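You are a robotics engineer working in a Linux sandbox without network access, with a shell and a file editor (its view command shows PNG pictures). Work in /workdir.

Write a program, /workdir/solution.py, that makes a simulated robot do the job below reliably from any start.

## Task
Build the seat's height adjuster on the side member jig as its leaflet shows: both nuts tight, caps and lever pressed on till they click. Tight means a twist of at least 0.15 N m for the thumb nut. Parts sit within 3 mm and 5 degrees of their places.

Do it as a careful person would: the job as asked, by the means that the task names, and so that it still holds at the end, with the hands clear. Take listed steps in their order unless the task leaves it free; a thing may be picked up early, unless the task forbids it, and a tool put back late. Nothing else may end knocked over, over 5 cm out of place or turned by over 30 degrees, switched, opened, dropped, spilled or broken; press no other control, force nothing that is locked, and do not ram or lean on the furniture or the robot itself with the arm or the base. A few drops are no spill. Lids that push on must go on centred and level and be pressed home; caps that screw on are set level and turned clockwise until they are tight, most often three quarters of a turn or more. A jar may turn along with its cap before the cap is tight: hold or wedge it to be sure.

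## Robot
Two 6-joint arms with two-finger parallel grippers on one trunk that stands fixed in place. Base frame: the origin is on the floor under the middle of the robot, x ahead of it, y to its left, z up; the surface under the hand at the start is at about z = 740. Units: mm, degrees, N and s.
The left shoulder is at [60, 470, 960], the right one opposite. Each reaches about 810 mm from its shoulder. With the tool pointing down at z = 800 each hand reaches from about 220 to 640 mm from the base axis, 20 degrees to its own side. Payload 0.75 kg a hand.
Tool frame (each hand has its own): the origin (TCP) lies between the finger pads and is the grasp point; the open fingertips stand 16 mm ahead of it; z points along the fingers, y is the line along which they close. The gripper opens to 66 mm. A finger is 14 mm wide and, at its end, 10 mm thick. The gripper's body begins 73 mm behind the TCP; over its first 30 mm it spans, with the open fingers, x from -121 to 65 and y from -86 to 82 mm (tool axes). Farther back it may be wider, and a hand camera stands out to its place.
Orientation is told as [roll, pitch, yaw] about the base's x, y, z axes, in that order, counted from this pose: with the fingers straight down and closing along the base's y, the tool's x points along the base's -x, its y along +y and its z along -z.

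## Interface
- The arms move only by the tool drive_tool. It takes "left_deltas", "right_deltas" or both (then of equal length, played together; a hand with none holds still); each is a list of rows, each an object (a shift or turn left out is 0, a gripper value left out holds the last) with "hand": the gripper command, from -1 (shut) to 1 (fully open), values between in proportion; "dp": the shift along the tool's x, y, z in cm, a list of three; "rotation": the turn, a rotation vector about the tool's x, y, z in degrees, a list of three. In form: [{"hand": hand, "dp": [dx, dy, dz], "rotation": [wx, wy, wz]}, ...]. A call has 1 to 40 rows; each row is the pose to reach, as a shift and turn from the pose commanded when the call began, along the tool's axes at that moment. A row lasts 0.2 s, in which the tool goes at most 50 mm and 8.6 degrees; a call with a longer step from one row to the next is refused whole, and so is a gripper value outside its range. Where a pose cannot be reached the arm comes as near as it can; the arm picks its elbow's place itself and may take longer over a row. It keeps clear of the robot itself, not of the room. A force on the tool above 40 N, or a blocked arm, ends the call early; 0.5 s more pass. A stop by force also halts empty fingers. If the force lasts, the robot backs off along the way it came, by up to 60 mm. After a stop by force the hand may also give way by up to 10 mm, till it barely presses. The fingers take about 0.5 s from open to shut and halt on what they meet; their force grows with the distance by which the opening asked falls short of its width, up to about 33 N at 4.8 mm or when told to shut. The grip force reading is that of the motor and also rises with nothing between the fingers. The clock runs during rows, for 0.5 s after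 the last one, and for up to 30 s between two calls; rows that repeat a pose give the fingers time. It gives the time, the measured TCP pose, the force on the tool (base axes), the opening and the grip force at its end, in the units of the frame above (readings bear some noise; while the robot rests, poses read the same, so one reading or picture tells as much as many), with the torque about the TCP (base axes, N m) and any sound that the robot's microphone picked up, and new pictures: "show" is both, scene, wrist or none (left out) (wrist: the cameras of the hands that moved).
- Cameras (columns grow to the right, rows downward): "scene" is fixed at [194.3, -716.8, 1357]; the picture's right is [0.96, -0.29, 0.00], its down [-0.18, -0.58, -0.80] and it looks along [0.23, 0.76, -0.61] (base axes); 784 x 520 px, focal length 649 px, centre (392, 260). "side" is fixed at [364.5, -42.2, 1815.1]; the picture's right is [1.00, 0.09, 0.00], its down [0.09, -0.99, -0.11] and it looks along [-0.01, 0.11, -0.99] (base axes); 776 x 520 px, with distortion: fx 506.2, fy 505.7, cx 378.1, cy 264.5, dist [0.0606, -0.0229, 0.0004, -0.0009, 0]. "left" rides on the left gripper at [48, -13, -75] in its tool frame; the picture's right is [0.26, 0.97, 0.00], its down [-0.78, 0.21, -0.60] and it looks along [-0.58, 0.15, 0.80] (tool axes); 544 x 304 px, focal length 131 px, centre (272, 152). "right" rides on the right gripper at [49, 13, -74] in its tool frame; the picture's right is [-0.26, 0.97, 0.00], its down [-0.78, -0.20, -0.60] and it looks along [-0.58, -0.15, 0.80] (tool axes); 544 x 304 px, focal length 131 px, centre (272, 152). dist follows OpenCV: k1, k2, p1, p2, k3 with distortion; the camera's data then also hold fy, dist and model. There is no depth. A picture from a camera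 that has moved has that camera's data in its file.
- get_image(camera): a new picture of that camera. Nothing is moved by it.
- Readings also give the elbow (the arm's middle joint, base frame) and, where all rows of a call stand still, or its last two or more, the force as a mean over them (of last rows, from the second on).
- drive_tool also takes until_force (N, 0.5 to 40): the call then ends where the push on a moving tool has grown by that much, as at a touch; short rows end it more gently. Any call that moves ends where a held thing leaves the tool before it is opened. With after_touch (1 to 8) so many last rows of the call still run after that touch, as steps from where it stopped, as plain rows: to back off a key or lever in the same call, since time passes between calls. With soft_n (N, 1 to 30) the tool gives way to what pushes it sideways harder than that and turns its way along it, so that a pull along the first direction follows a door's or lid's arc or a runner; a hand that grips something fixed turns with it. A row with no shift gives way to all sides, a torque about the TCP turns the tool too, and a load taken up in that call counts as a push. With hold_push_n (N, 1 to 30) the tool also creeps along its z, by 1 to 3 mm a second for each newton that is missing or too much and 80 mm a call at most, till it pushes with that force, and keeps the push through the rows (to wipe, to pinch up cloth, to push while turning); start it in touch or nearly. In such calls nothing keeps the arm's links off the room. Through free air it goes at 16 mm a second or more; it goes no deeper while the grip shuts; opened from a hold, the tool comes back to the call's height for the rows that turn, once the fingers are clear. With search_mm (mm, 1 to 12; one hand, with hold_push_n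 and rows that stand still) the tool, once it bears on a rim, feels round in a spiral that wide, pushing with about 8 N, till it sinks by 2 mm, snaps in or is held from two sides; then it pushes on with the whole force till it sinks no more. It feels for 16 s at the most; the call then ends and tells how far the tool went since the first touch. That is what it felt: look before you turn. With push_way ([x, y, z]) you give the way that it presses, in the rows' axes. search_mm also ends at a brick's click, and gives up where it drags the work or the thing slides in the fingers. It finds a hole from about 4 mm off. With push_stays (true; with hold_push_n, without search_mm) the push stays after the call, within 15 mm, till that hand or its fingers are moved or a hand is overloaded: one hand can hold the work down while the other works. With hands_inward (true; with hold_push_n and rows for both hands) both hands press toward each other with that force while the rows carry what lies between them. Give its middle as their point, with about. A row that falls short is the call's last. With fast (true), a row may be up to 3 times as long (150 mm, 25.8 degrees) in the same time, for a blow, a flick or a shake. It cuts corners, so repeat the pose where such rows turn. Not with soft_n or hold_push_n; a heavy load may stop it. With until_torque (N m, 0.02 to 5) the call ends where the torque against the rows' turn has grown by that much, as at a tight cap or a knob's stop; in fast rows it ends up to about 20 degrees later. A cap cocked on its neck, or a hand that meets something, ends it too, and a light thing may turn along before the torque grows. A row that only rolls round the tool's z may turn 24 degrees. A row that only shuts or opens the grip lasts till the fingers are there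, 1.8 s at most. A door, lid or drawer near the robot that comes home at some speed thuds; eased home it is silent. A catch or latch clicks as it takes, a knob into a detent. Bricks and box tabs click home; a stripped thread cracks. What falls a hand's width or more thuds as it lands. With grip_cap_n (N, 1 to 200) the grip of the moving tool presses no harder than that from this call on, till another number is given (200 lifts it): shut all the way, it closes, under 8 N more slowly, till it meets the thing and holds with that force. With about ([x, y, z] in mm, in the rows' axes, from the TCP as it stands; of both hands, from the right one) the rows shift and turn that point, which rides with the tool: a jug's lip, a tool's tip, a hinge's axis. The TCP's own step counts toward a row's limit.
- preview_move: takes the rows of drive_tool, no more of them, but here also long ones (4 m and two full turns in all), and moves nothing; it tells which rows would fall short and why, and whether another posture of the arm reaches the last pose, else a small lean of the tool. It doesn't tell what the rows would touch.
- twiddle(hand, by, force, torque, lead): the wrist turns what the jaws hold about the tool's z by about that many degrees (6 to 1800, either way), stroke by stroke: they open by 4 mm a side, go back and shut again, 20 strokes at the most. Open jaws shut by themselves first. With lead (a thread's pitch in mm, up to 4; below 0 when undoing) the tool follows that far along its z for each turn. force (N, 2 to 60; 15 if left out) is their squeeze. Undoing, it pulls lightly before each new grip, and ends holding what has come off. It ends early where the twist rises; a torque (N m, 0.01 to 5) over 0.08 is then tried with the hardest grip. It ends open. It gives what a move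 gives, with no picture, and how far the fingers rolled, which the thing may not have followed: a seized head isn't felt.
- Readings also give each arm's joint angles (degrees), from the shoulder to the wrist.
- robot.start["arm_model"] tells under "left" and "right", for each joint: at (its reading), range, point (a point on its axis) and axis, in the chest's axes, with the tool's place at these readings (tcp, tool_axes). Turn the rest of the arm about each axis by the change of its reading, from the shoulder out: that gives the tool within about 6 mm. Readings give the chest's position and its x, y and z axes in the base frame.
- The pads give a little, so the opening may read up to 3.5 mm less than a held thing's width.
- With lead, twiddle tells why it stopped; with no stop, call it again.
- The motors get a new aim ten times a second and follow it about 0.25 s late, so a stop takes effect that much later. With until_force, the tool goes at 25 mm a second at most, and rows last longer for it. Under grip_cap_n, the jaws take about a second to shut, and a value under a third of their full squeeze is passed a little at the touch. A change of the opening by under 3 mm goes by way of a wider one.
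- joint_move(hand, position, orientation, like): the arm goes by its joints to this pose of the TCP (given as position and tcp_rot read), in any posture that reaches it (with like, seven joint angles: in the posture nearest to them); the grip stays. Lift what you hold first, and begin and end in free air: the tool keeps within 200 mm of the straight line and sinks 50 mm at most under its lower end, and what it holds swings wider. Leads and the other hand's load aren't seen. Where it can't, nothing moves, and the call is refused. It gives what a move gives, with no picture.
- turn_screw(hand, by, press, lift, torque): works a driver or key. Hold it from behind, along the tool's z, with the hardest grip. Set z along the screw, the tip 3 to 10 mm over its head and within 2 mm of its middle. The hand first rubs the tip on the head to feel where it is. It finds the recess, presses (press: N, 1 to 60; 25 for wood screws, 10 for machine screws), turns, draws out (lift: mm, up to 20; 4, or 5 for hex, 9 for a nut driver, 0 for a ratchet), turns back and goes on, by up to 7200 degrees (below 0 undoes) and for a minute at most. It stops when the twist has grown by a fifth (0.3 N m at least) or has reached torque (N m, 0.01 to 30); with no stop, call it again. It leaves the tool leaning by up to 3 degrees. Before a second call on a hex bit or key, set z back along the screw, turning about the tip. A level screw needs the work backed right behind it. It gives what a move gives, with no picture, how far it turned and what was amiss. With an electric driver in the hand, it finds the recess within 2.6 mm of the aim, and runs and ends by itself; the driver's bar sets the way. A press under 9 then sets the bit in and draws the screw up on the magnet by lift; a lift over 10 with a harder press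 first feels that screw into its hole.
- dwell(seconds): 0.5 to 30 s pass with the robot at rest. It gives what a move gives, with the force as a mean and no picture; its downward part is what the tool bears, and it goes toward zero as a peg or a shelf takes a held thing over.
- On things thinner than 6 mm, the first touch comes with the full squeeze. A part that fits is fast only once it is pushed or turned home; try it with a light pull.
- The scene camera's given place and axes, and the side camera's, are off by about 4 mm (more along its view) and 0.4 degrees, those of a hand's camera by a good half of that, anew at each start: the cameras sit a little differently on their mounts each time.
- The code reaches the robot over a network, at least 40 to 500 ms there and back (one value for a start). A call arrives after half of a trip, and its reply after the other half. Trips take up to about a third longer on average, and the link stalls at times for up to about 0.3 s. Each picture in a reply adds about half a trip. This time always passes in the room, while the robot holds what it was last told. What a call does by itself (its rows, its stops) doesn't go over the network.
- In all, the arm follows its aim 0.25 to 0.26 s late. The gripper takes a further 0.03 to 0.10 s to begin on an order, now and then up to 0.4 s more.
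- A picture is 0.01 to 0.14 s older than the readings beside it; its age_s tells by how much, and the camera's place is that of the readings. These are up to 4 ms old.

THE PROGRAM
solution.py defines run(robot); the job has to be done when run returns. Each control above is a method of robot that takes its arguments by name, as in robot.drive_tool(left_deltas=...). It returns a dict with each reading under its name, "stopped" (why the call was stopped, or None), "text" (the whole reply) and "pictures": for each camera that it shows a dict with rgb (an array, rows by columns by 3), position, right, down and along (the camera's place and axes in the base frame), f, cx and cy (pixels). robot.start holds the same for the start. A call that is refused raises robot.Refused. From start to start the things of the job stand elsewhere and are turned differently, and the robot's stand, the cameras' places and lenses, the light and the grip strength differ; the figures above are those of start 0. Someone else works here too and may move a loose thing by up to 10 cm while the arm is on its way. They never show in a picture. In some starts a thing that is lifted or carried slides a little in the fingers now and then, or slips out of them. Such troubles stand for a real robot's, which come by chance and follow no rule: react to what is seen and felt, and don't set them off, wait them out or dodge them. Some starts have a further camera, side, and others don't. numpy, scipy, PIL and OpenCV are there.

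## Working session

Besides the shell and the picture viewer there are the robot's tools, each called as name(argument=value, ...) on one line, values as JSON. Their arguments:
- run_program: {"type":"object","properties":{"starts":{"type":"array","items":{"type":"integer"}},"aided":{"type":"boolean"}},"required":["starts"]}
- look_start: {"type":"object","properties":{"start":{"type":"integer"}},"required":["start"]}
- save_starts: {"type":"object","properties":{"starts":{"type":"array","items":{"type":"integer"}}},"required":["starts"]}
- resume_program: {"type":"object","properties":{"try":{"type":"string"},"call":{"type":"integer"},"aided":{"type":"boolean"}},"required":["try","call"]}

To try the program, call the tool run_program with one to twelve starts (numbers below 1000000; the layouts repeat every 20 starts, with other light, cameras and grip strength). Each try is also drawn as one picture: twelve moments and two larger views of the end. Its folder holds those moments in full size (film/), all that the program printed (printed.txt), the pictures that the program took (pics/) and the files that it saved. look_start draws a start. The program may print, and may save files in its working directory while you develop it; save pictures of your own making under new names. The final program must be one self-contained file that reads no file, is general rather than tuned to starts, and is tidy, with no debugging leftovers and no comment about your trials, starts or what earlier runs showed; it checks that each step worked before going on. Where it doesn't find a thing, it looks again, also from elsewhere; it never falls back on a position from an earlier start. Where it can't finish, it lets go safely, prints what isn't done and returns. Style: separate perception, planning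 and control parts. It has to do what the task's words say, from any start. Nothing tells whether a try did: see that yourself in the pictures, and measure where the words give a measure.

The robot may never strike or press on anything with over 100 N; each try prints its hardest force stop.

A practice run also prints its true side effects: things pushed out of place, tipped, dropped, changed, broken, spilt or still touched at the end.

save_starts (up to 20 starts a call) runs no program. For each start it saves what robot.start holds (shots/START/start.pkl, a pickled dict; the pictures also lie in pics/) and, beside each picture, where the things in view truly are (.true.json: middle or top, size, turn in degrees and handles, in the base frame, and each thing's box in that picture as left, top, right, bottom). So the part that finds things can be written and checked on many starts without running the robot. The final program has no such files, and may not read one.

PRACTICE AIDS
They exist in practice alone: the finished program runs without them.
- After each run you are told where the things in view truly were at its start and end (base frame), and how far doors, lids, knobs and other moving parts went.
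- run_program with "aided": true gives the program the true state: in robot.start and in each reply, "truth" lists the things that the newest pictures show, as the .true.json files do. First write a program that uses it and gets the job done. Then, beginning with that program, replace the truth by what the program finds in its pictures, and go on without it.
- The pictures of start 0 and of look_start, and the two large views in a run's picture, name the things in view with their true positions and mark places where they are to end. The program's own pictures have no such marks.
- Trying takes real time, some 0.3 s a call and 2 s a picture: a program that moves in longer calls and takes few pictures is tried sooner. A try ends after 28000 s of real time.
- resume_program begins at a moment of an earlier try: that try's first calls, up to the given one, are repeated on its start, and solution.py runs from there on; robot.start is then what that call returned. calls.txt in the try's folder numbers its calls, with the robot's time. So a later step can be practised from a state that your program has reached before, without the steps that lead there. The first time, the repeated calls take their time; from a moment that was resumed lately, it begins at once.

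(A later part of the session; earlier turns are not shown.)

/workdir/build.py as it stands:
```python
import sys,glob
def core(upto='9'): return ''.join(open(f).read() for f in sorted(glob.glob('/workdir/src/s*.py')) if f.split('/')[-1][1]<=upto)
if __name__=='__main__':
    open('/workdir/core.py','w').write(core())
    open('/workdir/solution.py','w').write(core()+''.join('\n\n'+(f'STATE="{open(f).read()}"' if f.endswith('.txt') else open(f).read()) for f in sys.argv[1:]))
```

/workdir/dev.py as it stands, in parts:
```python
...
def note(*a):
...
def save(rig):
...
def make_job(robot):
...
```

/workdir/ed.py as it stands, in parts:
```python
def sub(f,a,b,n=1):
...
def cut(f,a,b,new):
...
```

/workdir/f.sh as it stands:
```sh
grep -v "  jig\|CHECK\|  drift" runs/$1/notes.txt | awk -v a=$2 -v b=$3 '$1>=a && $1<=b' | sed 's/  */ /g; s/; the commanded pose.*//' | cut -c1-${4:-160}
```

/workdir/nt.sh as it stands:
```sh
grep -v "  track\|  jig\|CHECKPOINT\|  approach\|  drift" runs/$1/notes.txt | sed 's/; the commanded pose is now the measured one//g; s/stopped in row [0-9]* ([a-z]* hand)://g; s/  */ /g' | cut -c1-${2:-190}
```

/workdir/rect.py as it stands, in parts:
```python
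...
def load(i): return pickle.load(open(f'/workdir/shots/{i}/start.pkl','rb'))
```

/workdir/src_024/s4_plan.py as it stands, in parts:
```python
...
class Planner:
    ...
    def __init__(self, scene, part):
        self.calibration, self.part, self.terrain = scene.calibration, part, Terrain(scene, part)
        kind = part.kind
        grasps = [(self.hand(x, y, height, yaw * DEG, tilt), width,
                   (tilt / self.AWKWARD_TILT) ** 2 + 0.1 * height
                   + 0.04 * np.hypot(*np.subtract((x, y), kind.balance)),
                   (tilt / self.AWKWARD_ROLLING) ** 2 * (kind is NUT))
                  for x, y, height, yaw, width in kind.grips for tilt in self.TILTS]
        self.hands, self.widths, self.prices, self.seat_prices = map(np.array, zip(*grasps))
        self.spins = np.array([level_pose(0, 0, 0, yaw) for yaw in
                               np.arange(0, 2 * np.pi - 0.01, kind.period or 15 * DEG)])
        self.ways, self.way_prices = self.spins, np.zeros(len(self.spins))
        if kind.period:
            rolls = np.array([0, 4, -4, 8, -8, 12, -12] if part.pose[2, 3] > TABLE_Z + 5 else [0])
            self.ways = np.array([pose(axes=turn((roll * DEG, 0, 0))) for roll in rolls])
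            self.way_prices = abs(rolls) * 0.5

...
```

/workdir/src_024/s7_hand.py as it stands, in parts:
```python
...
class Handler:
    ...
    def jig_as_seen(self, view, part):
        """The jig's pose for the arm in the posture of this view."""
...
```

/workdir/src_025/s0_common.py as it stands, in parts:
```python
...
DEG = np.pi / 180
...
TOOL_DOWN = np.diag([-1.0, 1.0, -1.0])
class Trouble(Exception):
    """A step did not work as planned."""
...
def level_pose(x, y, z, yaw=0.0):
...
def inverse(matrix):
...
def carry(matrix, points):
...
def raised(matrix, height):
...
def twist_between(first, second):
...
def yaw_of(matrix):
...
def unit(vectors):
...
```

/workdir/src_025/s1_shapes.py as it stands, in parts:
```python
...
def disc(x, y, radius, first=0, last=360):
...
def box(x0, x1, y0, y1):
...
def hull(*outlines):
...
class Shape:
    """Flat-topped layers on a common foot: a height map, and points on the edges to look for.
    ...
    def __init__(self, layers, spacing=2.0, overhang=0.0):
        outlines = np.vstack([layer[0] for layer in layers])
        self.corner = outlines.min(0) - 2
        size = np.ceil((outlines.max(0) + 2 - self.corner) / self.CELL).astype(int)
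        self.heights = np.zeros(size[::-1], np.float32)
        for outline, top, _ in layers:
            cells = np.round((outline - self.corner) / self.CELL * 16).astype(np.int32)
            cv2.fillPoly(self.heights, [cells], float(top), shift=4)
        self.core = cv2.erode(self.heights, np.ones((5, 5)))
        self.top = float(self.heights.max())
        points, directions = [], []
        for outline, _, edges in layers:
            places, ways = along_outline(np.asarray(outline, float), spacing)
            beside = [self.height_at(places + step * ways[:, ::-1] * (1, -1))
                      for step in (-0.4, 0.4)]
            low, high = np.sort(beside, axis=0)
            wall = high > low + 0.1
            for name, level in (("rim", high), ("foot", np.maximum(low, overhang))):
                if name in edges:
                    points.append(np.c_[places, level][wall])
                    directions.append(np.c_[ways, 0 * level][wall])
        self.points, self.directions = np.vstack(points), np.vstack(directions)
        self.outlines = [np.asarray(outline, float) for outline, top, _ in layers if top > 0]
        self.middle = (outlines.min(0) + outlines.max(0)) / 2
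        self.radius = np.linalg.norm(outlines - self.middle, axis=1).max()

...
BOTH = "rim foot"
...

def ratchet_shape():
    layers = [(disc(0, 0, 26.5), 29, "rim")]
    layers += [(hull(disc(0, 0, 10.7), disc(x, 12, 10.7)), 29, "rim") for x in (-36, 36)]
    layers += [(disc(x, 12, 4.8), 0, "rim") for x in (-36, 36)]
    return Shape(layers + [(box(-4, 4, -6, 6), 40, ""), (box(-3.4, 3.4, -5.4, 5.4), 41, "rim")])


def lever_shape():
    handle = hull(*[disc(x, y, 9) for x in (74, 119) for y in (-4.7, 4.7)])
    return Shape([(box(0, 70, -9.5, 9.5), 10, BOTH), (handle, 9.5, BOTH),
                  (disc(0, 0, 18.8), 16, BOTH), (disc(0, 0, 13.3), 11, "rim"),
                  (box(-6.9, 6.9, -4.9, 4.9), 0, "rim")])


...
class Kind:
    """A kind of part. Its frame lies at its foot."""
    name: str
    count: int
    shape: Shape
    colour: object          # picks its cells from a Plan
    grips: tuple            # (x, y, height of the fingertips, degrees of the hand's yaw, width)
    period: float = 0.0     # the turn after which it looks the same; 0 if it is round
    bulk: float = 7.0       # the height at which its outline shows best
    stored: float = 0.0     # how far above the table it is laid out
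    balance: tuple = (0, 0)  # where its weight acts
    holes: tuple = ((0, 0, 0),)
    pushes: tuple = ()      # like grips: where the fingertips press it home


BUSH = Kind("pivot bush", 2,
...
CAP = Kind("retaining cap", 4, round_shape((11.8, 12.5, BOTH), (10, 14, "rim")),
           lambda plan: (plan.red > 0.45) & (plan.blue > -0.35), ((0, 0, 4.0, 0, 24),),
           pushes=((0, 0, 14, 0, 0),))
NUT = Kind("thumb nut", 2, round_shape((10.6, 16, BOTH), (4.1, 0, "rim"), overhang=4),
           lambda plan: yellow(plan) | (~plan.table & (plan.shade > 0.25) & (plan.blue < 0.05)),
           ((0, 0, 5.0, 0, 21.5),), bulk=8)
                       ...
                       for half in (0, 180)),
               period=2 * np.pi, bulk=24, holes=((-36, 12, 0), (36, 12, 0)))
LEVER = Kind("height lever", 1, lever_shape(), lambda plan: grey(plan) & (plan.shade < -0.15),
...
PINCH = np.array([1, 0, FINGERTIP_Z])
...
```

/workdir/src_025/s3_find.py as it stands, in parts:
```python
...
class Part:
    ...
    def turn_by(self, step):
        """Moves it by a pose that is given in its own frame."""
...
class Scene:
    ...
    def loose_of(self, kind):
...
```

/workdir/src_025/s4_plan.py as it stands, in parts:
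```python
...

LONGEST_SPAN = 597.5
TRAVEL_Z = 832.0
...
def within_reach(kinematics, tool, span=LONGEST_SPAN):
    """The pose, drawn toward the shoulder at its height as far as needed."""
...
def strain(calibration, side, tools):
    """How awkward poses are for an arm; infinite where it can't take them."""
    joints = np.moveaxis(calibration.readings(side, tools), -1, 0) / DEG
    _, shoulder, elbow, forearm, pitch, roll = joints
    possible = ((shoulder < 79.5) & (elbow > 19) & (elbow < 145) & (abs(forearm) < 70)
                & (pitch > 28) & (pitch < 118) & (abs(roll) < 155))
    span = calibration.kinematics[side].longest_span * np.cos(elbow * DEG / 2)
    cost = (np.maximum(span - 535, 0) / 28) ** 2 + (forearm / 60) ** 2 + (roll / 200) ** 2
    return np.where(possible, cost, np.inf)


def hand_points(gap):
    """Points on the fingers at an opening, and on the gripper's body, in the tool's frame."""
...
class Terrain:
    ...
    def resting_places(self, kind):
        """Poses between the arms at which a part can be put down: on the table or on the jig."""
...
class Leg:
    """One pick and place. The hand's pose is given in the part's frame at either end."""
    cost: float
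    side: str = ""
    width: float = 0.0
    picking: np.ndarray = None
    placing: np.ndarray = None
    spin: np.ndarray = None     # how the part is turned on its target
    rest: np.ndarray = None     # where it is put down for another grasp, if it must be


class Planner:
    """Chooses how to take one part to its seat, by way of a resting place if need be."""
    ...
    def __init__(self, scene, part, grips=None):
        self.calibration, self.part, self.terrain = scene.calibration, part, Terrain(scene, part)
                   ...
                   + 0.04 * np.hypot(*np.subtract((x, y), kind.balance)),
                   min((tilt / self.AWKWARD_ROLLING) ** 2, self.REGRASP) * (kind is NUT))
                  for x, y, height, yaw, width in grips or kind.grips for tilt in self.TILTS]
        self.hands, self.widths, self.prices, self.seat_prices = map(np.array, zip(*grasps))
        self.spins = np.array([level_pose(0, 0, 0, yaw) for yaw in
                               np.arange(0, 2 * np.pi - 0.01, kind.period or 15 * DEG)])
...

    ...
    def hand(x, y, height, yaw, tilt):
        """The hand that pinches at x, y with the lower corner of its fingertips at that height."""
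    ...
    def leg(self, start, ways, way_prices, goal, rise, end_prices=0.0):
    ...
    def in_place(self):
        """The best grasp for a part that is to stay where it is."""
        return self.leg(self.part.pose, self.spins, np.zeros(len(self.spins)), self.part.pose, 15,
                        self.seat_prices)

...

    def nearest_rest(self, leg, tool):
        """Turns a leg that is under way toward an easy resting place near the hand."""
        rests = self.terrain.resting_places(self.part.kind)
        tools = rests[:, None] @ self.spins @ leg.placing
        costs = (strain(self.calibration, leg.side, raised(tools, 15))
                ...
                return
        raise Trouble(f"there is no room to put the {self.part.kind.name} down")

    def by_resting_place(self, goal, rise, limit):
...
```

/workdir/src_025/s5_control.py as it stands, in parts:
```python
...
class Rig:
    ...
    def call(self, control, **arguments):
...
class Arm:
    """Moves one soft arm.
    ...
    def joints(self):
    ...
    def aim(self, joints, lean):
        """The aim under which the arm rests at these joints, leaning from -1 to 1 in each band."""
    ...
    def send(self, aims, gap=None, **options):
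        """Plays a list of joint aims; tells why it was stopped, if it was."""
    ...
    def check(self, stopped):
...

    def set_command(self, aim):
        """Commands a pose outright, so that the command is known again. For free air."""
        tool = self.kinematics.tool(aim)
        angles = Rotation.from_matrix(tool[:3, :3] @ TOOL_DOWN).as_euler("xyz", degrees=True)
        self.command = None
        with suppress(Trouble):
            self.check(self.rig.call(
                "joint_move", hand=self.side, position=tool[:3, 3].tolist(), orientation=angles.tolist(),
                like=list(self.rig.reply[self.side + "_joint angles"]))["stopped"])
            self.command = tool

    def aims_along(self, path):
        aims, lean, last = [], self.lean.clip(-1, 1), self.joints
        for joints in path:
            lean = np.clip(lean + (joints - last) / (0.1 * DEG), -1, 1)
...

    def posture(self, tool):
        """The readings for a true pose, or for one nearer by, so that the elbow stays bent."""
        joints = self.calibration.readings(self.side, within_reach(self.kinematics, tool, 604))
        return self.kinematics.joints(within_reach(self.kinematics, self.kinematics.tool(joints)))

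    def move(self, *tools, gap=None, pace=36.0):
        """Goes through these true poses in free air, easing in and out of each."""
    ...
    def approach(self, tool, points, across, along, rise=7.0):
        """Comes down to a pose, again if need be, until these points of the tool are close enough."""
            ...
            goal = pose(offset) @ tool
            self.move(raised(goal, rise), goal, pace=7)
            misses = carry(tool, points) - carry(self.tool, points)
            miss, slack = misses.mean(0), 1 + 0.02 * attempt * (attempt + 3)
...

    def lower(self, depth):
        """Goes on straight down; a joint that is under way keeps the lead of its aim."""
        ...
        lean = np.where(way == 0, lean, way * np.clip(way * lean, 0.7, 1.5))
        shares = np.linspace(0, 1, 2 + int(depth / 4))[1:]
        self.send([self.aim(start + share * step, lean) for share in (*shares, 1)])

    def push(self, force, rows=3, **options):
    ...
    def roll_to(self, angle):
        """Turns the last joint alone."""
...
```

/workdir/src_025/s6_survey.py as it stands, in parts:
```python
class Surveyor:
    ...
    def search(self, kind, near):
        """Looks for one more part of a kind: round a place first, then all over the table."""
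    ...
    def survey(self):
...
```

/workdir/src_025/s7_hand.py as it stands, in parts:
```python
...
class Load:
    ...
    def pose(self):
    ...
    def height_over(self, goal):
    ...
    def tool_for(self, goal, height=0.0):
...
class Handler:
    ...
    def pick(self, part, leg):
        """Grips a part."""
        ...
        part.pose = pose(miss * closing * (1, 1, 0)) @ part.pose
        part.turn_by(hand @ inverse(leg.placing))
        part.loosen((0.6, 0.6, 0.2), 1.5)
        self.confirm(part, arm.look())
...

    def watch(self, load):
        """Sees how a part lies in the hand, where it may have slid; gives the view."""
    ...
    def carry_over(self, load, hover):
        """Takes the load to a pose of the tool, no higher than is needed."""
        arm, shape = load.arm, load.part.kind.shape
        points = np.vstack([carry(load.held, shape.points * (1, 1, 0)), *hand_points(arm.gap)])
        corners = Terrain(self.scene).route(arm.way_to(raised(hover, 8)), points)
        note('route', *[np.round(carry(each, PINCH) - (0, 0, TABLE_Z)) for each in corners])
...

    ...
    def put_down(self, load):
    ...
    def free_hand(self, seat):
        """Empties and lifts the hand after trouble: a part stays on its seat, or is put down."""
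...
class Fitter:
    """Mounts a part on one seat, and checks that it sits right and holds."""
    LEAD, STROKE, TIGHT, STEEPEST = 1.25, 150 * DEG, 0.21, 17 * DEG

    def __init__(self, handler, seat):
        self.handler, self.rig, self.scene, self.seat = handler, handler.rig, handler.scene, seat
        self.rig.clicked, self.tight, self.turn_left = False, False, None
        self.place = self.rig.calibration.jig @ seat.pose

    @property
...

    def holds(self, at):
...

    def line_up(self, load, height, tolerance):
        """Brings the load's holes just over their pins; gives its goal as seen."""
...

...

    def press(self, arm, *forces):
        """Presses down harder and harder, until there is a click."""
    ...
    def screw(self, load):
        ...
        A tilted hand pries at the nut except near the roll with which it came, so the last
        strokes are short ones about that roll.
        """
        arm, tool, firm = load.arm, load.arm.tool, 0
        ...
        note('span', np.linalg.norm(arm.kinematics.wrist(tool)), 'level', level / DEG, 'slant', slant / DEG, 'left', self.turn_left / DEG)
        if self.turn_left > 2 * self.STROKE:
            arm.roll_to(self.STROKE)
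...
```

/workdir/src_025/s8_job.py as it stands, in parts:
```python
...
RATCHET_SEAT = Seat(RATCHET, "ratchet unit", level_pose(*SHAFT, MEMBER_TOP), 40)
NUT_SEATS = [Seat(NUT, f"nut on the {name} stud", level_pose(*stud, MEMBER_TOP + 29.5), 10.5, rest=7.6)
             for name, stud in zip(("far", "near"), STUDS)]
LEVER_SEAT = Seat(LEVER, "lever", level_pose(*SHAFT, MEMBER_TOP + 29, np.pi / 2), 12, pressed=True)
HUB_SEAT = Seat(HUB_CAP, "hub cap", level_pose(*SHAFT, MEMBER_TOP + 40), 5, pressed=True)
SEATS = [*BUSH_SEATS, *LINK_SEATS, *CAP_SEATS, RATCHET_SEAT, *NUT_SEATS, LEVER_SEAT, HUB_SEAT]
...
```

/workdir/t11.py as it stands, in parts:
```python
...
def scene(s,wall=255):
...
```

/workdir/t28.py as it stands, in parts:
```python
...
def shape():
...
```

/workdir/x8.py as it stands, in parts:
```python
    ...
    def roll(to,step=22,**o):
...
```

```bash
cd /workdir
python3 - <<'E'
from ed import *
cut('s1_shapes.py','def ratchet_shape','def lever_shape','''def ratchet_shape():
    layers = [(disc(0, 0, 26.7), 29.8, BOTH)]
    layers += [(hull(disc(0, 6, 10.6), disc(x, 12, 10.6)), 29.8, "rim") for x in (-36, 36)]
    layers += [(disc(x, 12, 4.65), 0, "rim") for x in (-36, 36)]
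    return Shape(layers + [(box(-3.8, 3.8, -5.6, 5.6), 40.7, "rim")], overhang=11.7)


''')
sub('s1_shapes.py','''    pushes: tuple = ()      # like grips: where the fingertips press it home
''','''    pushes: tuple = ()      # like grips: where the fingertips press it home
    sag: float = 0.0        # how far its weight may draw the arm down
''')
sub('s1_shapes.py','holes=((-36, 12, 0), (36, 12, 0)))','holes=((-36, 12, 0), (36, 12, 0)), sag=9)')
sub('s8_job.py','MEMBER_TOP + 29.5), 10.5, rest=7.6)','MEMBER_TOP + 29.7), 10.3, rest=7.4)')
sub('s8_job.py','MEMBER_TOP + 29, np.pi / 2), 12,','MEMBER_TOP + 30, np.pi / 2), 10.7,')
sub('s8_job.py','MEMBER_TOP + 40), 5,','MEMBER_TOP + 41.5), 3.5,')
sub('s4_plan.py','LONGEST_SPAN = 597.5','LONGEST_SPAN = 601.5')
sub('s4_plan.py','''    cost = (np.maximum(span - 535, 0) / 28) ** 2 + (forearm / 60) ** 2 + (roll / 200) ** 2
''','''    cost = ((np.maximum(span - 535, 0) / 28) ** 2 + (np.maximum(span - 585, 0) / 5) ** 2
            + (forearm / 60) ** 2 + (roll / 200) ** 2)
''')
sub('s4_plan.py','''min((tilt / self.AWKWARD_ROLLING) ** 2, self.REGRASP) * (kind is NUT))''','''(tilt / self.AWKWARD_ROLLING) ** 2 * (kind is NUT))''')
sub('s4_plan.py','''        self.hands, self.widths, self.prices, self.seat_prices = map(np.array, zip(*grasps))
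''','''        self.hands, self.widths, self.prices, self.rolling_prices = map(np.array, zip(*grasps))
        self.seat_prices = np.minimum(self.rolling_prices, self.REGRASP)
''')
sub('s4_plan.py','''self.part.pose, 15,
                        self.seat_prices)''','''self.part.pose, 15,
                        self.rolling_prices)''')
sub('s4_plan.py','''    def nearest_rest(self, leg, tool):
        """Turns a leg that is under way toward an easy resting place near the hand."""
        rests = self.terrain.resting_places(self.part.kind)
''','''    def nearest_rest(self, leg, tool):
        """Turns a leg that is under way toward an easy resting place, or back to its origin."""
        rests = self.terrain.resting_places(self.part.kind)
''')
sub('s4_plan.py','''        raise Trouble(f"there is no room to put the {self.part.kind.name} down")
''','''        leg.rest, leg.spin = leg.origin, leg.picking @ inverse(leg.placing)
''')
sub('s4_plan.py','''if it must be
''','''if it must be
    origin: np.ndarray = None   # where it lay
''')
sub('s7_hand.py','''        part.turn_by(hand @ inverse(leg.placing))
''','''        leg.origin = part.pose
        part.turn_by(hand @ inverse(leg.placing))
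''')
sub('s7_hand.py','''        arm, shape = load.arm, load.part.kind.shape
        points = np.vstack([carry(load.held, shape.points * (1, 1, 0)), *hand_points(arm.gap)])
''','''        arm, kind = load.arm, load.part.kind
        underside = carry(load.held, kind.shape.points * (1, 1, 0) - (0, 0, kind.sag))
        points = np.vstack([underside, *hand_points(arm.gap)])
''')
cut('s5_control.py','    def set_command','    def aims_along','''    def set_command(self, aim):
        """Commands a near aim outright, which is more exact than rows and makes it known again."""
        tool = self.kinematics.tool(aim)
        angles = Rotation.from_matrix(tool[:3, :3] @ TOOL_DOWN).as_euler("xyz", degrees=True)
        try:
            reply = self.rig.call("joint_move", hand=self.side, position=tool[:3, 3].tolist(),
                                  orientation=angles.tolist(),
                                  like=list(self.rig.reply[self.side + "_joint angles"]))
        except Trouble:
            return self.send([aim])
        self.command = None if reply["stopped"] else tool
        return reply["stopped"]

''')
sub('s5_control.py','''            self.move(raised(goal, rise), goal, pace=7)
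''','''            for step in (raised(goal, rise), goal):
                self.check(self.set_command(self.aims_along([self.posture(step)])[0]))
''')
sub('s5_control.py','''        shares = np.linspace(0, 1, 2 + int(depth / 4))[1:]
        self.send([self.aim(start + share * step, lean) for share in (*shares, 1)])
''','''        if depth < 12:
            self.set_command(self.aim(start + step, lean))
        else:
            shares = np.linspace(0, 1, 2 + int(depth / 4))[1:]
            self.send([self.aim(start + share * step, lean) for share in (*shares, 1)])
''')
sub('s5_control.py','within_reach(self.kinematics, tool, 604)','within_reach(self.kinematics, tool, 605)')
cut('s7_hand.py','    def line_up','    def press(','''    def line_up(self, load, height, tolerance, aside=(0, 0)):
        """Brings the load's holes just over their pins, or a little aside; gives its goal as seen."""
        self.place = self.scene.jig_as_seen(self.handler.watch(load), load.part) @ self.seat.pose
        spin, period = yaw_of(inverse(self.place) @ load.pose), self.seat.kind.period
        goal = self.place @ level_pose(0, 0, 0, period * round(spin / period) if period else spin)
        note('miss', twist_between(goal, load.pose) / (1, 1, 1, DEG, DEG, DEG), 'held', load.held[:3, 3])
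        tool = load.tool_for(goal, height + 2.5)
        load.arm.approach(pose(tool[:3, :2] @ aside * (1, 1, 0)) @ tool,
                          carry(load.held, self.seat.kind.holes), tolerance, 1.8)
        note('entry', (load.pose - goal)[:3, 3])
        return goal

    def sink(self, load, goal, height, enough):
        """Lowers the load toward a height over its goal; tells whether it got low enough."""
        for _ in range(2):
            if load.height_over(goal) > enough and not self.rig.clicked:
                load.arm.lower(load.height_over(goal) - height)
        return self.rig.clicked or load.height_over(goal) <= enough

    def thread(self, load):
        """Lowers a part over its pins until it rests; feels round for them if it lands on top."""
        arm, seat, jams = load.arm, self.seat, 0
        entered = max(seat.entry - 2.5, (seat.entry + seat.rest) / 2)
        if not self.holds(load.pose):
            self.handler.carry_over(load, load.tool_for(self.place @ load.leg.spin, seat.clear + 9))
            if seat.clear > seat.entry:
                self.line_up(load, seat.clear, 1.5)
        for aside in self.FEELERS:
            goal = self.line_up(load, seat.entry, 0.65, aside)
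            on = self.sink(load, goal, max(seat.entry - 6, seat.rest - 1.5), entered)
            note('in', (load.pose - goal)[:3, 3], arm.force)
            if on and self.holds(load.pose):
                self.sink(load, goal, seat.rest - 1.5, seat.rest + 1.2)
                note('down', (load.pose - goal)[:3, 3], arm.force, self.rig.clicked)
                jams += 1
                if self.rig.clicked or self.holds(load.pose) and (
                        jams > 1 or load.height_over(goal) < seat.rest + seat.leeway):
                    return
            arm.move(raised(arm.tool, seat.entry + 6 - load.height_over(goal)), pace=7)
        arm.move(raised(arm.tool, seat.clear - seat.entry + 5), pace=7)
        raise Trouble(f"the {seat.name} would not go on")

''')
sub('s7_hand.py','''17 * DEG
''','''17 * DEG
    FEELERS = ((0, 0), (0, 0), (1.1, 0), (-1.1, 0), (0, 1.1), (0, -1.1), (0, 0), (2, 0), (-2, 0))
''')
sub('s7_hand.py','''self.turn_left = False, False, None
''','''self.turn_left = False, False, None
        self.stroke = self.STROKE
''')
cut('s7_hand.py','        if self.turn_left > 2 * self.STROKE:','            middle =','''        stroke, self.stroke = self.stroke, max(40 * DEG, 0.6 * self.stroke)
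        if self.turn_left > 2 * stroke and level < self.STROKE:
            arm.roll_to(min(level + stroke, self.STROKE))
            self.turn_left -= arm.joints[5] - level
        for _ in range(40):
            half = np.clip(self.turn_left / 2, 30 * DEG, stroke)
''')
sub('s7_hand.py','''        strokes are short ones about that roll.
''','''        strokes are short ones about that roll, and all are shorter after an interruption.
''')
E
cat t10.py; python3 build.py dev.py x9.py
```

```text
from dv import *
import time
from lay import truth
J=pickle.load(open('jigs.pkl','rb'))
KN={k.name:k for k in KINDS}
def mypose(t):
    F=level_pose(*t['centre'][:2],t['foot_top_z'][0],t['yaw']*DEG)
    return F@{'toothed link':level_pose(9.5,17,0),'ratchet unit':level_pose(0,0,0,np.pi/2),'height lever':level_pose(54.5,0,0,np.pi)}.get(t['name'],np.eye(4)) if KN[t['name']].period else level_pose(*F[:3,3])
def link(a,b,z): return level_pose(*(np.add(a,b)/2),z,np.arctan2(b[1]-a[1],b[0]-a[0]))
SEATS=[(BUSH,level_pose(*p,26),20) for p in(REAR_PIN,FRONT_PIN)]+[(TOOTHED_LINK,link(REAR_PIN,REAR_RAIL_PIN,28.3),18),(FRONT_LINK,link(FRONT_PIN,FRONT_RAIL_PIN,28.3),18)]+[(CAP,level_pose(*p,36),10) for p in(REAR_PIN,FRONT_PIN,REAR_RAIL_PIN,FRONT_RAIL_PIN)]+[(RATCHET,level_pose(30,-18,26),40)]+[(NUT,level_pose(*p,55),11) for p in STUDS]+[(LEVER,level_pose(30,-18,55,np.pi/2),12),(HUB_CAP,level_pose(30,-18,66),5)]
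def tl(T): return int(round(np.degrees(np.arccos(-T[2,2]))))
if __name__=='__main__':
  for s in map(int,sys.argv[1:]) if sys.argv[1:] else range(20):
    st=shot(s);K={h:Kinematics(st,h) for h in SIDES};C=Calibration(st,K);C.values[-4:-2]=J[s][:2];S=Scene(C);t0=time.time()
    for t in truth(s):
        if t['name'] in KN: S.loose.append(Part(KN[t['name']],mypose(t)))
    x,y=np.moveaxis(S.places,2,0);S.table=(x>232)&(y<J[s][1]+450)&~((x>J[s][0]+285)&(abs(y-J[s][1]-60)<230))
    for p in S.loose:
        if p.kind.stored:S.table&=~(abs(S.local(p.pose)-(0,-8))<(90,45)).all(2)
    out=[];q5=180
    for k,seat,rise in SEATS:
        goal=C.jig@seat;cands=[p for p in S.loose if p.kind is k]
        if not cands: out.append('?');continue
        p=min(cands,key=lambda p:np.linalg.norm(p.middle-goal[:3,3]));o=''
        for n in range(3):
            leg=Planner(S,p).first_leg(goal,rise+5)
            if not np.isfinite(leg.cost): o+='FAIL';S.vacate(p);break
            a=p.pose@leg.picking;dest=(goal if leg.rest is None else leg.rest)@leg.spin;b=dest@leg.placing;k_=K[leg.side]
            q=np.array(sweep(k_,*[k_.joints(within_reach(k_,raised(T,TRAVEL_Z-z))) for T,z in((a,p.pose[2,3]),(b,dest[2,3]))],30))/DEG;q5=min(q5,q[:,4].min())
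            if abs(np.diff(q,axis=0)).max(initial=0)>12:o+='JUMP';print(q)
            o+=f'{leg.side[0]}{tl(a)}'+(f'/{tl(b)}' if tl(a)!=tl(b) else'')+('' if leg.rest is None else 'm' if dest[2,3]>750 else 't');S.vacate(p);p.pose=dest
            if leg.rest is None:break
            S.loose.append(p)
        p.pose=goal;S.mounted.append(p);out.append(k.name[:2]+':'+o)
    print(s,int(J[s][1]),*out,'q5 %d %.0fs'%(q5,time.time()-t0),flush=True)
```

```bash
cd /workdir && cat > x11.py <<'E'
def run(robot):
    job=make_job(robot);job.surveyor.survey();H=job.handler;S=job.scene
    cap=[200];_grip=Arm.grip
    def grip(self,gap,**o): _grip(self,gap,**(dict(o,grip_cap_n=cap[0]) if gap==0 else o))
    Arm.grip=grip;lost=0
    try:
      for k in range(20):
        cap[0]=(200,10)[k%2];kind=(NUT,NUT,NUT,NUT,CAP)[k%5]
        try:
            opts=[(Planner(S,p).in_place(),p) for p in S.loose_of(kind)]
            if not opts: continue
            leg,part=min(opts,key=lambda o:o[0].cost)
            if np.isinf(leg.cost): continue
            load=H.pick(part,leg);arm=load.arm;h0=load.held.copy();g=arm.gap;t0=job.rig.reply['t']
            away=unit((arm.kinematics.shoulder+(250,0,0)-load.pose[:3,3])*(1,1,0))*90+(0,0,60)
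            H.carry_over(load,pose(away)@arm.tool);H.watch(load)
            note('CARRY',k,kind.name,cap[0],g,twist_between(h0,load.held)/(1,1,1,DEG,DEG,DEG))
            leg.rest,leg.spin=leg.origin,leg.picking@inverse(leg.placing);H.put_down(load)
        except Trouble as t:
            arm=job.rig.active;tips=carry(arm.tool,PINCH)
            note('TROUBLE',k,kind.name,cap[0],t,tips,job.rig.reply.get('heard'),job.rig.reply['t']-t0)
            had=H.load;H.load=None
            try:
                H.free_hand(NUT_SEATS[0])
                if had:
                    before=[p.middle for p in S.loose_of(kind)];job.surveyor.search(kind,tips);note('FOUND',[p.middle for p in S.loose_of(kind)],'origin',had.leg.origin[:3,3])
            except Trouble as t: note('TROUBLE2',t)
    finally: save(job.rig)
E
python3 build.py dev.py x11.py
```

```text
(no output)
```

run_program(starts=[0,315,326,336,321,324,205,302])

```text
start 0: the program crashed; ended at 110 s after 44 calls; force stops 0; side effects: none; picture: runs/028_start0/film.png
truly, at the start (base frame, mm): pivot bush middle [364.0, 300.0, 745.0], turned 172.0 degrees; pivot bush middle [306.0, 288.0, 745.0], turned -123.0 degrees; front link middle [505.0, 277.0, 755.0], turned -79.0 degrees; toothed link middle [537.0, 100.0, 755.0], turned -79.0 degrees; ratchet unit middle [524.0, -85.0, 760.0], turned -94.0 degrees; retaining cap middle [277.0, 397.0, 747.0], turned 39.0 degrees; retaining cap middle [333.0, 370.0, 747.0], turned -93.0 degrees; retaining cap middle [380.0, 247.0, 747.0], turned 2.0 degrees; retaining cap middle [255.0, 311.0, 747.0], turned -93.0 degrees; thumb nut middle [398.0, -147.0, 748.0], turned -121.0 degrees; thumb nut middle [354.0, -314.0, 748.0], turned 51.0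 degrees; height lever middle [569.0, -170.0, 748.0], turned -13.0 degrees; hub cap middle [317.0, -188.0, 747.0], turned -75.0 degrees; link pad middle [523.0, 182.0, 746.0], turned -79.0 degrees; height adjuster leaflet middle [725.0, 135.0, 873.0], turned -90.0 degrees
truly, at the end (base frame, mm): pivot bush middle [364.0, 300.0, 745.0], turned 172.0 degrees; pivot bush middle [306.0, 288.0, 745.0], turned -123.0 degrees; front link middle [505.0, 277.0, 755.0], turned -79.0 degrees; toothed link middle [537.0, 100.0, 755.0], turned -79.0 degrees; ratchet unit middle [524.0, -85.0, 760.0], turned -94.0 degrees; retaining cap middle [277.0, 397.0, 747.0], turned 39.0 degrees; retaining cap middle [333.0, 370.0, 747.0], turned -93.0 degrees; retaining cap middle [380.0, 247.0, 747.0], turned 2.0 degrees; retaining cap middle [255.0, 311.0, 747.0], turned -93.0 degrees; thumb nut middle [355.0, -205.0, 748.0], turned -122.0 degrees; thumb nut middle [354.0, -314.0, 748.0], turned 51.0 degrees; height lever middle [569.0, -170.0, 748.0], turned -13.0 degrees; hub cap middle [317.0, -188.0, 747.0], turned -75.0 degrees; knurled nut middle [545.0, -420.0, 748.0], turned 90.0 degrees; link pad middle [523.0, 182.0, 746.0], turned -79.0 degrees; height adjuster leaflet middle [725.0, 135.0, 873.0], turned -90.0 degrees
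Traceback (most recent call last):
  File "solution.py", line 2021, in run
    load=H.pick(part,leg);arm=load.arm;h0=load.held.copy();g=arm.gap;t0=job.rig.reply['t']
  File "solution.py", line 1540, in pick
    self.confirm(part, arm.look())
    ~~~~~~~~~~~~^^^^^^^^^^^^^^^^^^
  File "solution.py", line 1526, in confirm
    raise Trouble(f"the {part.kind.name} is not where it was")
<run_path>.Trouble: the thumb nut is not where it was

During handling of the above exception, another exception occurred:

Traceback (most recent call last):
  File "solution.py", line 2028, in run
    note('TROUBLE',k,kind.name,cap[0],t,tips,job.rig.reply.get('heard'),job.rig.reply['t']-t0)
                                                                                           ^^
UnboundLocalError: cannot access local variable 't0' where it is not associated with a value

start 315: the program ran to its end; ended at 664 s after 398 calls; force stops 0; side effects: none; picture: runs/028_start315/film.png
truly, at the start (base frame, mm): pivot bush middle [318.0, 170.0, 745.0], turned -65.0 degrees; pivot bush middle [317.0, 111.0, 745.0], turned 104.0 degrees; front link middle [613.0, 220.0, 755.0], turned -94.0 degrees; toothed link middle [598.0, 41.0, 755.0], turned -94.0 degrees; ratchet unit middle [604.0, -116.0, 760.0], turned -90.0 degrees; retaining cap middle [458.0, 336.0, 747.0], turned -44.0 degrees; retaining cap middle [381.0, 232.0, 747.0], turned -23.0 degrees; retaining cap middle [471.0, 190.0, 747.0], turned -85.0 degrees; retaining cap middle [311.0, 267.0, 747.0], turned -70.0 degrees; thumb nut middle [312.0, -139.0, 748.0], turned -67.0 degrees; thumb nut middle [335.0, -204.0, 748.0], turned 85.0 degrees; height lever middle [526.0, -212.0, 748.0], turned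 -17.0 degrees; hub cap middle [348.0, -288.0, 747.0], turned -107.0 degrees; link pad middle [605.0, 124.0, 746.0], turned -94.0 degrees
truly, at the end (base frame, mm): pivot bush middle [318.0, 170.0, 745.0], turned -65.0 degrees; pivot bush middle [317.0, 111.0, 745.0], turned 104.0 degrees; front link middle [613.0, 220.0, 755.0], turned -94.0 degrees; toothed link middle [598.0, 41.0, 755.0], turned -94.0 degrees; ratchet unit middle [604.0, -116.0, 760.0], turned -90.0 degrees; retaining cap middle [458.0, 336.0, 747.0], turned -44.0 degrees; retaining cap middle [381.0, 232.0, 747.0], turned -23.0 degrees; retaining cap middle [471.0, 190.0, 747.0], turned -85.0 degrees; retaining cap middle [312.0, 270.0, 747.0], turned -69.0 degrees; thumb nut middle [312.0, -139.0, 748.0], turned -67.0 degrees; thumb nut middle [284.0, -179.0, 748.0], turned -14.0 degrees; height lever middle [526.0, -212.0, 748.0], turned -17.0 degrees; hub cap middle [355.0, -294.0, 747.0], turned -108.0 degrees; knurled nut middle [595.0, -470.0, 748.0], turned 90.0 degrees; link pad middle [605.0, 124.0, 746.0], turned -94.0 degrees; gearbox cover middle [599.0, -560.0, 748.0], turned -90.0 degrees

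start 326: the program ran to its end; ended at 603 s after 387 calls; force stops 0; side effects: none; picture: runs/028_start326/film.png
truly, at the start (base frame, mm): pivot bush middle [351.0, 237.0, 745.0], turned -26.0 degrees; pivot bush middle [505.0, 400.0, 745.0], turned 173.0 degrees; front link middle [536.0, 268.0, 755.0], turned -84.0 degrees; toothed link middle [554.0, 89.0, 755.0], turned -84.0 degrees; ratchet unit middle [542.0, -55.0, 760.0], turned -98.0 degrees; retaining cap middle [403.0, 355.0, 747.0], turned 98.0 degrees; retaining cap middle [418.0, 284.0, 747.0], turned 123.0 degrees; retaining cap middle [285.0, 252.0, 747.0], turned -116.0 degrees; retaining cap middle [278.0, 342.0, 747.0], turned -68.0 degrees; thumb nut middle [475.0, -118.0, 748.0], turned -72.0 degrees; thumb nut middle [442.0, -192.0, 748.0], turned -179.0 degrees; height lever middle [352.0, -200.0, 748.0], turned -121.0 degrees; hub cap middle [532.0, -258.0, 747.0], turned 132.0 degrees; link pad middle [547.0, 171.0, 746.0], turned -84.0 degrees; knurled nut middle [545.0, -420.0, 748.0], turned 90.0 degrees
truly, at the end (base frame, mm): pivot bush middle [351.0, 237.0, 745.0], turned -26.0 degrees; pivot bush middle [505.0, 400.0, 745.0], turned 173.0 degrees; front link middle [536.0, 268.0, 755.0], turned -84.0 degrees; toothed link middle [554.0, 89.0, 755.0], turned -84.0 degrees; ratchet unit middle [542.0, -55.0, 760.0], turned -98.0 degrees; retaining cap middle [403.0, 355.0, 747.0], turned 98.0 degrees; retaining cap middle [418.0, 284.0, 747.0], turned 123.0 degrees; retaining cap middle [281.0, 253.0, 747.0], turned -117.0 degrees; retaining cap middle [278.0, 342.0, 747.0], turned -68.0 degrees; thumb nut middle [475.0, -118.0, 748.0], turned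 -72.0 degrees; thumb nut middle [456.0, -188.0, 748.0], turned -176.0 degrees; height lever middle [352.0, -200.0, 748.0], turned -121.0 degrees; hub cap middle [532.0, -258.0, 747.0], turned 132.0 degrees; link pad middle [547.0, 171.0, 746.0], turned -84.0 degrees; gear middle [380.0, -680.0, 754.0], turned 90.0 degrees; knurled nut middle [545.0, -420.0, 748.0], turned 90.0 degrees

start 336: the program ran to its end; ended at 590 s after 373 calls; force stops 0; side effects: none; picture: runs/028_start336/film.png
truly, at the start (base frame, mm): pivot bush middle [315.0, 124.0, 745.0], turned 29.0 degrees; pivot bush middle [308.0, 202.0, 745.0], turned 135.0 degrees; front link middle [574.0, 269.0, 755.0], turned -83.0 degrees; toothed link middle [595.0, 91.0, 755.0], turned -83.0 degrees; ratchet unit middle [580.0, -197.0, 760.0], turned 114.0 degrees; retaining cap middle [435.0, 223.0, 747.0], turned 93.0 degrees; retaining cap middle [413.0, 326.0, 747.0], turned 114.0 degrees; retaining cap middle [326.0, 291.0, 747.0], turned -45.0 degrees; retaining cap middle [364.0, 240.0, 747.0], turned 119.0 degrees; thumb nut middle [293.0, -55.0, 748.0], turned -10.0 degrees; thumb nut middle [308.0, -217.0, 748.0], turned 110.0 degrees; height lever middle [439.0, -327.0, 748.0], turned -89.0 degrees; hub cap middle [344.0, -333.0, 747.0], turned 29.0 degrees
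truly, at the end (base frame, mm): pivot bush middle [315.0, 124.0, 745.0], turned 29.0 degrees; pivot bush middle [308.0, 202.0, 745.0], turned 135.0 degrees; front link middle [574.0, 269.0, 755.0], turned -83.0 degrees; toothed link middle [595.0, 91.0, 755.0], turned -83.0 degrees; ratchet unit middle [580.0, -197.0, 760.0], turned 114.0 degrees; retaining cap middle [430.0, 227.0, 747.0], turned 81.0 degrees; retaining cap middle [413.0, 326.0, 747.0], turned 114.0 degrees; retaining cap middle [326.0, 291.0, 747.0], turned -45.0 degrees; retaining cap middle [364.0, 240.0, 747.0], turned 119.0 degrees; thumb nut middle [293.0, -55.0, 748.0], turned -10.0 degrees; thumb nut middle [312.0, -211.0, 748.0], turned 116.0 degrees; height lever middle [439.0, -327.0, 748.0], turned -89.0 degrees; hub cap middle [344.0, -333.0, 747.0], turned 29.0 degrees; link pad middle [586.0, 173.0, 746.0], turned -83.0 degrees; knurled nut middle [595.0, -470.0, 748.0], turned 90.0 degrees; gearbox cover middle [599.0, -560.0, 748.0], turned -90.0 degrees

start 321: the program ran to its end; ended at 686 s after 393 calls; force stops 0; side effects: none; picture: runs/028_start321/film.png
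truly, at the start (base frame, mm): pivot bush middle [417.0, 341.0, 745.0], turned -165.0 degrees; pivot bush middle [482.0, 386.0, 745.0], turned 24.0 degrees; front link middle [617.0, 307.0, 755.0], turned -90.0 degrees; toothed link middle [617.0, 127.0, 755.0], turned -90.0 degrees; ratchet unit middle [529.0, -92.0, 760.0], turned -95.0 degrees; retaining cap middle [329.0, 363.0, 747.0], turned -148.0 degrees; retaining cap middle [335.0, 299.0, 747.0], turned -137.0 degrees; retaining cap middle [478.0, 302.0, 747.0], turned -151.0 degrees; retaining cap middle [364.0, 449.0, 747.0], turned -82.0 degrees; thumb nut middle [465.0, -242.0, 748.0], turned 85.0 degrees; thumb nut middle [394.0, -60.0, 748.0], turned 17.0 degrees; height lever middle [396.0, -182.0, 748.0], turned -12.0 degrees; hub cap middle [348.0, -79.0, 747.0], turned 151.0 degrees; link pad middle [617.0, 210.0, 746.0], turned -90.0 degrees
truly, at the end (base frame, mm):

start 324: the program ran to its end; ended at 602 s after 396 calls; force stops 0; side effects: none; picture: runs/028_start324/film.png
truly, at the start (base frame, mm): pivot bush middle [346.0, 144.0, 745.0], turned -152.0 degrees; pivot bush middle [315.0, -20.0, 745.0], turned -9.0 degrees; front link middle [571.0, 21.0, 755.0], turned -85.0 degrees; toothed link middle [586.0, -158.0, 755.0], turned -85.0 degrees; ratchet unit middle [591.0, -346.0, 760.0], turned 80.0 degrees; retaining cap middle [525.0, 153.0, 747.0], turned 94.0 degrees; retaining cap middle [366.0, 39.0, 747.0], turned -149.0 degrees; retaining cap middle [397.0, 131.0, 747.0], turned 19.0 degrees; retaining cap middle [325.0, 97.0, 747.0], turned 160.0 degrees; thumb nut middle [309.0, -106.0, 748.0], turned 40.0 degrees; thumb nut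 middle [362.0, -371.0, 748.0], turned -110.0 degrees; height lever middle [473.0, -495.0, 748.0], turned 14.0 degrees; hub cap middle [423.0, -392.0, 747.0], turned 177.0 degrees; link pad middle [580.0, -76.0, 746.0], turned -85.0 degrees
truly, at the end (base frame, mm): pivot bush middle [346.0, 144.0, 745.0], turned -152.0 degrees; pivot bush middle [315.0, -20.0, 745.0], turned -9.0 degrees; front link middle [571.0, 21.0, 755.0], turned -85.0 degrees; toothed link middle [586.0, -158.0, 755.0], turned -85.0 degrees; ratchet unit middle [591.0, -346.0, 760.0], turned 80.0 degrees; retaining cap middle [525.0, 153.0, 747.0], turned 94.0 degrees; retaining cap middle [366.0, 39.0, 747.0], turned -149.0 degrees; retaining cap middle [399.0, 131.0, 747.0], turned 21.0 degrees; retaining cap middle [325.0, 97.0, 747.0], turned 160.0 degrees; thumb nut middle [307.0, -107.0, 748.0], turned 37.0 degrees; thumb nut middle [364.0, -366.0, 748.0], turned -112.0 degrees; height lever middle [473.0, -495.0, 748.0], turned 14.0 degrees; hub cap middle [423.0, -392.0, 747.0], turned 177.0 degrees; link pad middle [580.0, -76.0, 746.0], turned -85.0 degrees; knurled nut middle [595.0, -670.0, 748.0], turned 90.0 degrees; gearbox cover middle [599.0, -760.0, 748.0], turned -90.0 degrees

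start 205: the program ran to its end; ended at 723 s after 403 calls; force stops 0; side effects: none; picture: runs/028_start205/film.png
truly, at the start (base frame, mm): pivot bush middle [378.0, 396.0, 745.0], turned 61.0 degrees; pivot bush middle [452.0, 272.0, 745.0], turned 166.0 degrees; front link middle [555.0, 260.0, 755.0], turned -95.0 degrees; toothed link middle [537.0, 81.0, 755.0], turned -95.0 degrees; ratchet unit middle [539.0, -110.0, 760.0], turned -40.0 degrees; retaining cap middle [453.0, 321.0, 747.0], turned -50.0 degrees; retaining cap middle [284.0, 322.0, 747.0], turned -119.0 degrees; retaining cap middle [343.0, 326.0, 747.0], turned -172.0 degrees; retaining cap middle [578.0, 388.0, 747.0], turned 31.0 degrees; thumb nut middle [546.0, -220.0, 748.0], turned 19.0 degrees; thumb nut middle [249.0, -18.0, 748.0], turned 154.0 degrees; height lever middle [425.0, -218.0, 748.0], turned -82.0 degrees; hub cap middle [302.0, -122.0, 747.0], turned -103.0 degrees; link pad middle [546.0, 163.0, 746.0], turned -95.0 degrees
truly, at the end (base frame, mm): pivot bush middle [378.0, 396.0, 745.0], turned 61.0 degrees; pivot bush middle [452.0, 272.0, 745.0], turned 166.0 degrees; front link middle [555.0, 260.0, 755.0], turned -95.0 degrees; toothed link middle [537.0, 81.0, 755.0], turned -95.0 degrees; ratchet unit middle [539.0, -110.0, 760.0], turned -40.0 degrees; retaining cap middle [453.0, 321.0, 747.0], turned -50.0 degrees; retaining cap middle [284.0, 322.0, 747.0], turned -119.0 degrees; retaining cap middle [340.0, 327.0, 747.0], turned -173.0 degrees; retaining cap middle [578.0, 388.0, 747.0], turned 31.0 degrees; thumb nut middle [558.0, -210.0, 748.0], turned 15.0 degrees; thumb nut middle [249.0, -18.0, 748.0], turned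 154.0 degrees; height lever middle [425.0, -218.0, 748.0], turned -82.0 degrees; hub cap middle [302.0, -122.0, 747.0], turned -103.0 degrees; link pad middle [546.0, 163.0, 746.0], turned -95.0 degrees; knurled nut middle [545.0, -420.0, 748.0], turned 90.0 degrees; gearbox cover middle [549.0, -510.0, 748.0], turned -90.0 degrees

start 302: the program ran to its end; ended at 753 s after 441 calls; force stops 0; side effects: none; picture: runs/028_start302/film.png
truly, at the start (base frame, mm): pivot bush middle [639.0, 308.0, 745.0], turned -111.0 degrees; pivot bush middle [267.0, 270.0, 745.0], turned 139.0 degrees; front link middle [538.0, 272.0, 755.0], turned -90.0 degrees; toothed link middle [537.0, 92.0, 755.0], turned -90.0 degrees; ratchet unit middle [542.0, -84.0, 760.0], turned 7.0 degrees; retaining cap middle [403.0, 280.0, 747.0], turned 60.0 degrees; retaining cap middle [258.0, 26.0, 747.0], turned -112.0 degrees; retaining cap middle [266.0, 175.0, 747.0], turned -132.0 degrees; retaining cap middle [351.0, 262.0, 747.0], turned 70.0 degrees; thumb nut middle [286.0, -142.0, 748.0], turned -43.0 degrees; thumb nut middle [544.0, -193.0, 748.0], turned 106.0 degrees; height lever middle [443.0, -189.0, 748.0], turned 108.0 degrees; hub cap middle [310.0, -223.0, 747.0], turned 135.0 degrees; link pad middle [538.0, 175.0, 746.0], turned -90.0 degrees
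truly, at the end (base frame, mm): pivot bush middle [639.0, 308.0, 745.0], turned -111.0 degrees; pivot bush middle [267.0, 270.0, 745.0], turned 139.0 degrees; front link middle [538.0, 272.0, 755.0], turned -90.0 degrees; toothed link middle [537.0, 92.0, 755.0], turned -90.0 degrees; ratchet unit middle [542.0, -84.0, 760.0], turned 7.0 degrees; retaining cap middle [396.0, 282.0, 747.0], turned 60.0 degrees; retaining cap middle [258.0, 26.0, 747.0], turned -112.0 degrees; retaining cap middle [266.0, 175.0, 747.0], turned -132.0 degrees; retaining cap middle [351.0, 262.0, 747.0], turned 70.0 degrees; thumb nut middle [300.0, -135.0, 748.0], turned -40.0 degrees; thumb nut middle [544.0, -193.0, 748.0], turned 106.0 degrees; height lever middle [443.0, -189.0, 748.0], turned 108.0 degrees; hub cap middle [310.0, -223.0, 747.0], turned 135.0 degrees; link pad middle [538.0, 175.0, 746.0], turned -90.0 degrees; gear middle [380.0, -680.0, 754.0], turned 90.0 degrees; knurled nut middle [545.0, -420.0, 748.0], turned 90.0 degrees
```

```bash
cd /workdir; grep "TROUBLE\|FOUND\|SLID" runs/028*/notes.txt | sed 's/runs.028_start//; s/.notes.txt//; s/; the commanded pose is now the measured one//; s/  */ /g' | cut -c1-200; grep -h CARRY runs/028*/notes.txt | python3 -c "
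import sys,re,numpy as np,collections
np.set_printoptions(precision=2,suppress=True)
G=collections.defaultdict(list)
for l in sys.stdin:
    w=l.split();G[w[4],w[5]].append(np.r_[float(w[6]),np.array(re.findall(r'\[([-\d. e+]+)\]',l)[0].split(),float)])
for k,v in G.items(): v=np.array(v);print(k,len(v),np.median(v,0),np.std(v,0),np.sort(v[:,3])[:4])"; grep -h approach runs/028*/notes.txt | awk '{print $3}' | sort -n | uniq -c; sh f.sh 028_start0 30 50
```

```text
315:105 SLID? 0.98 0.75 0.94 [-0.75 0.05 -0.87 1.29 4.41 0. ]
315:226 TROUBLE 10 thumb nut 200 the right arm was stopped: stopped in row 12 (right hand): the held thing left the tool [ 325.54 -290.38 802.83] None 4.3
315:231 FOUND [array([ 311.76, -140.02, 739.92]), array([ 282.89, -181. , 739.89])] origin [ 333.78 -200.62 738.44]
315:233 TROUBLE 11 thumb nut 10 something has come in the way of the thumb nut [ 303.36 -159.76 831.61] None 17.5
321:261 TROUBLE 12 thumb nut 200 the right arm was stopped: stopped in row 12 (right hand): the held thing left the tool [ 419.11 -309.26 802.59] None 4.2
321:266 FOUND [array([ 459.57, -298.2 , 739.94]), array([392.29, -59.67, 739.88])] origin [ 470.4 -234.79 738.74]
321:280 SLID? 0.91 0.75 0.84 [-2.19 0.3 2.59 0.61 4.93 0. ]
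324:52 SLID? 0.91 0.75 0.85 [-0.14 -0.04 0.09 -1.57 0.7 0. ]
324:68 SLID? 0.91 0.72 0.81 [ 0.13 -0.13 0.21 -2.33 -1.2 -0.14]
324:84 SLID? 0.96 0.79 0.83 [-2.16 0.49 2.7 -1.79 4.78 -0.04]
324:100 SLID? 0.88 0.7 0.89 [ 0.32 0.21 0.29 1.08 -3.31 0.02]
326:134 SLID? 0.98 0.78 0.91 [ 1.01 -0.39 -2.04 -1.34 -1.41 -0. ]
326:150 SLID? 1.0 0.79 0.82 [ 1.13 -0.35 -4.66 0.07 5.85 0.02]
326:327 SLID? 0.91 0.74 0.93 [ 0.97 -0.38 -1.94 -1.12 -0.94 -0. ]
('nut', '200') 54 [20.2   0.05 -0.04 -0.06 -0.07 -0.13  0.  ] [0.2  0.15 0.07 0.28 0.46 0.73 0.  ] [-1.94 -0.38 -0.25 -0.23]
('nut', '10') 55 [20.9   0.06 -0.06 -0.06 -0.05 -0.11  0.  ] [0.24 0.19 0.09 0.33 0.47 0.87 0.  ] [-2.04 -0.87 -0.87 -0.24]
('cap', '200') 14 [22.2   0.11 -0.01 -0.1   0.27  0.55  0.  ] [0.37 0.1  0.05 0.17 0.32 0.83 0.  ] [-0.46 -0.34 -0.33 -0.27]
('cap', '10') 14 [22.8   0.09  0.05 -0.17  0.31  0.21  0.  ] [0.43 0.07 0.04 0.1  0.27 0.61 0.  ] [-0.39 -0.37 -0.27 -0.26]
    139 0
     29 1
      9 2
42 track 41 thumb nut True 0.93 0.78 [ 0.04 -0.01 -0.22] [ 0.01 -0. -0. ] z -0.37 gap 65.9
44 track 43 thumb nut False 0.01 0.79 [-0.02 0. -0.04] [-0. -0. 0.] z -0.41 gap 36.0
44 wall 172.92 t 109.4
```

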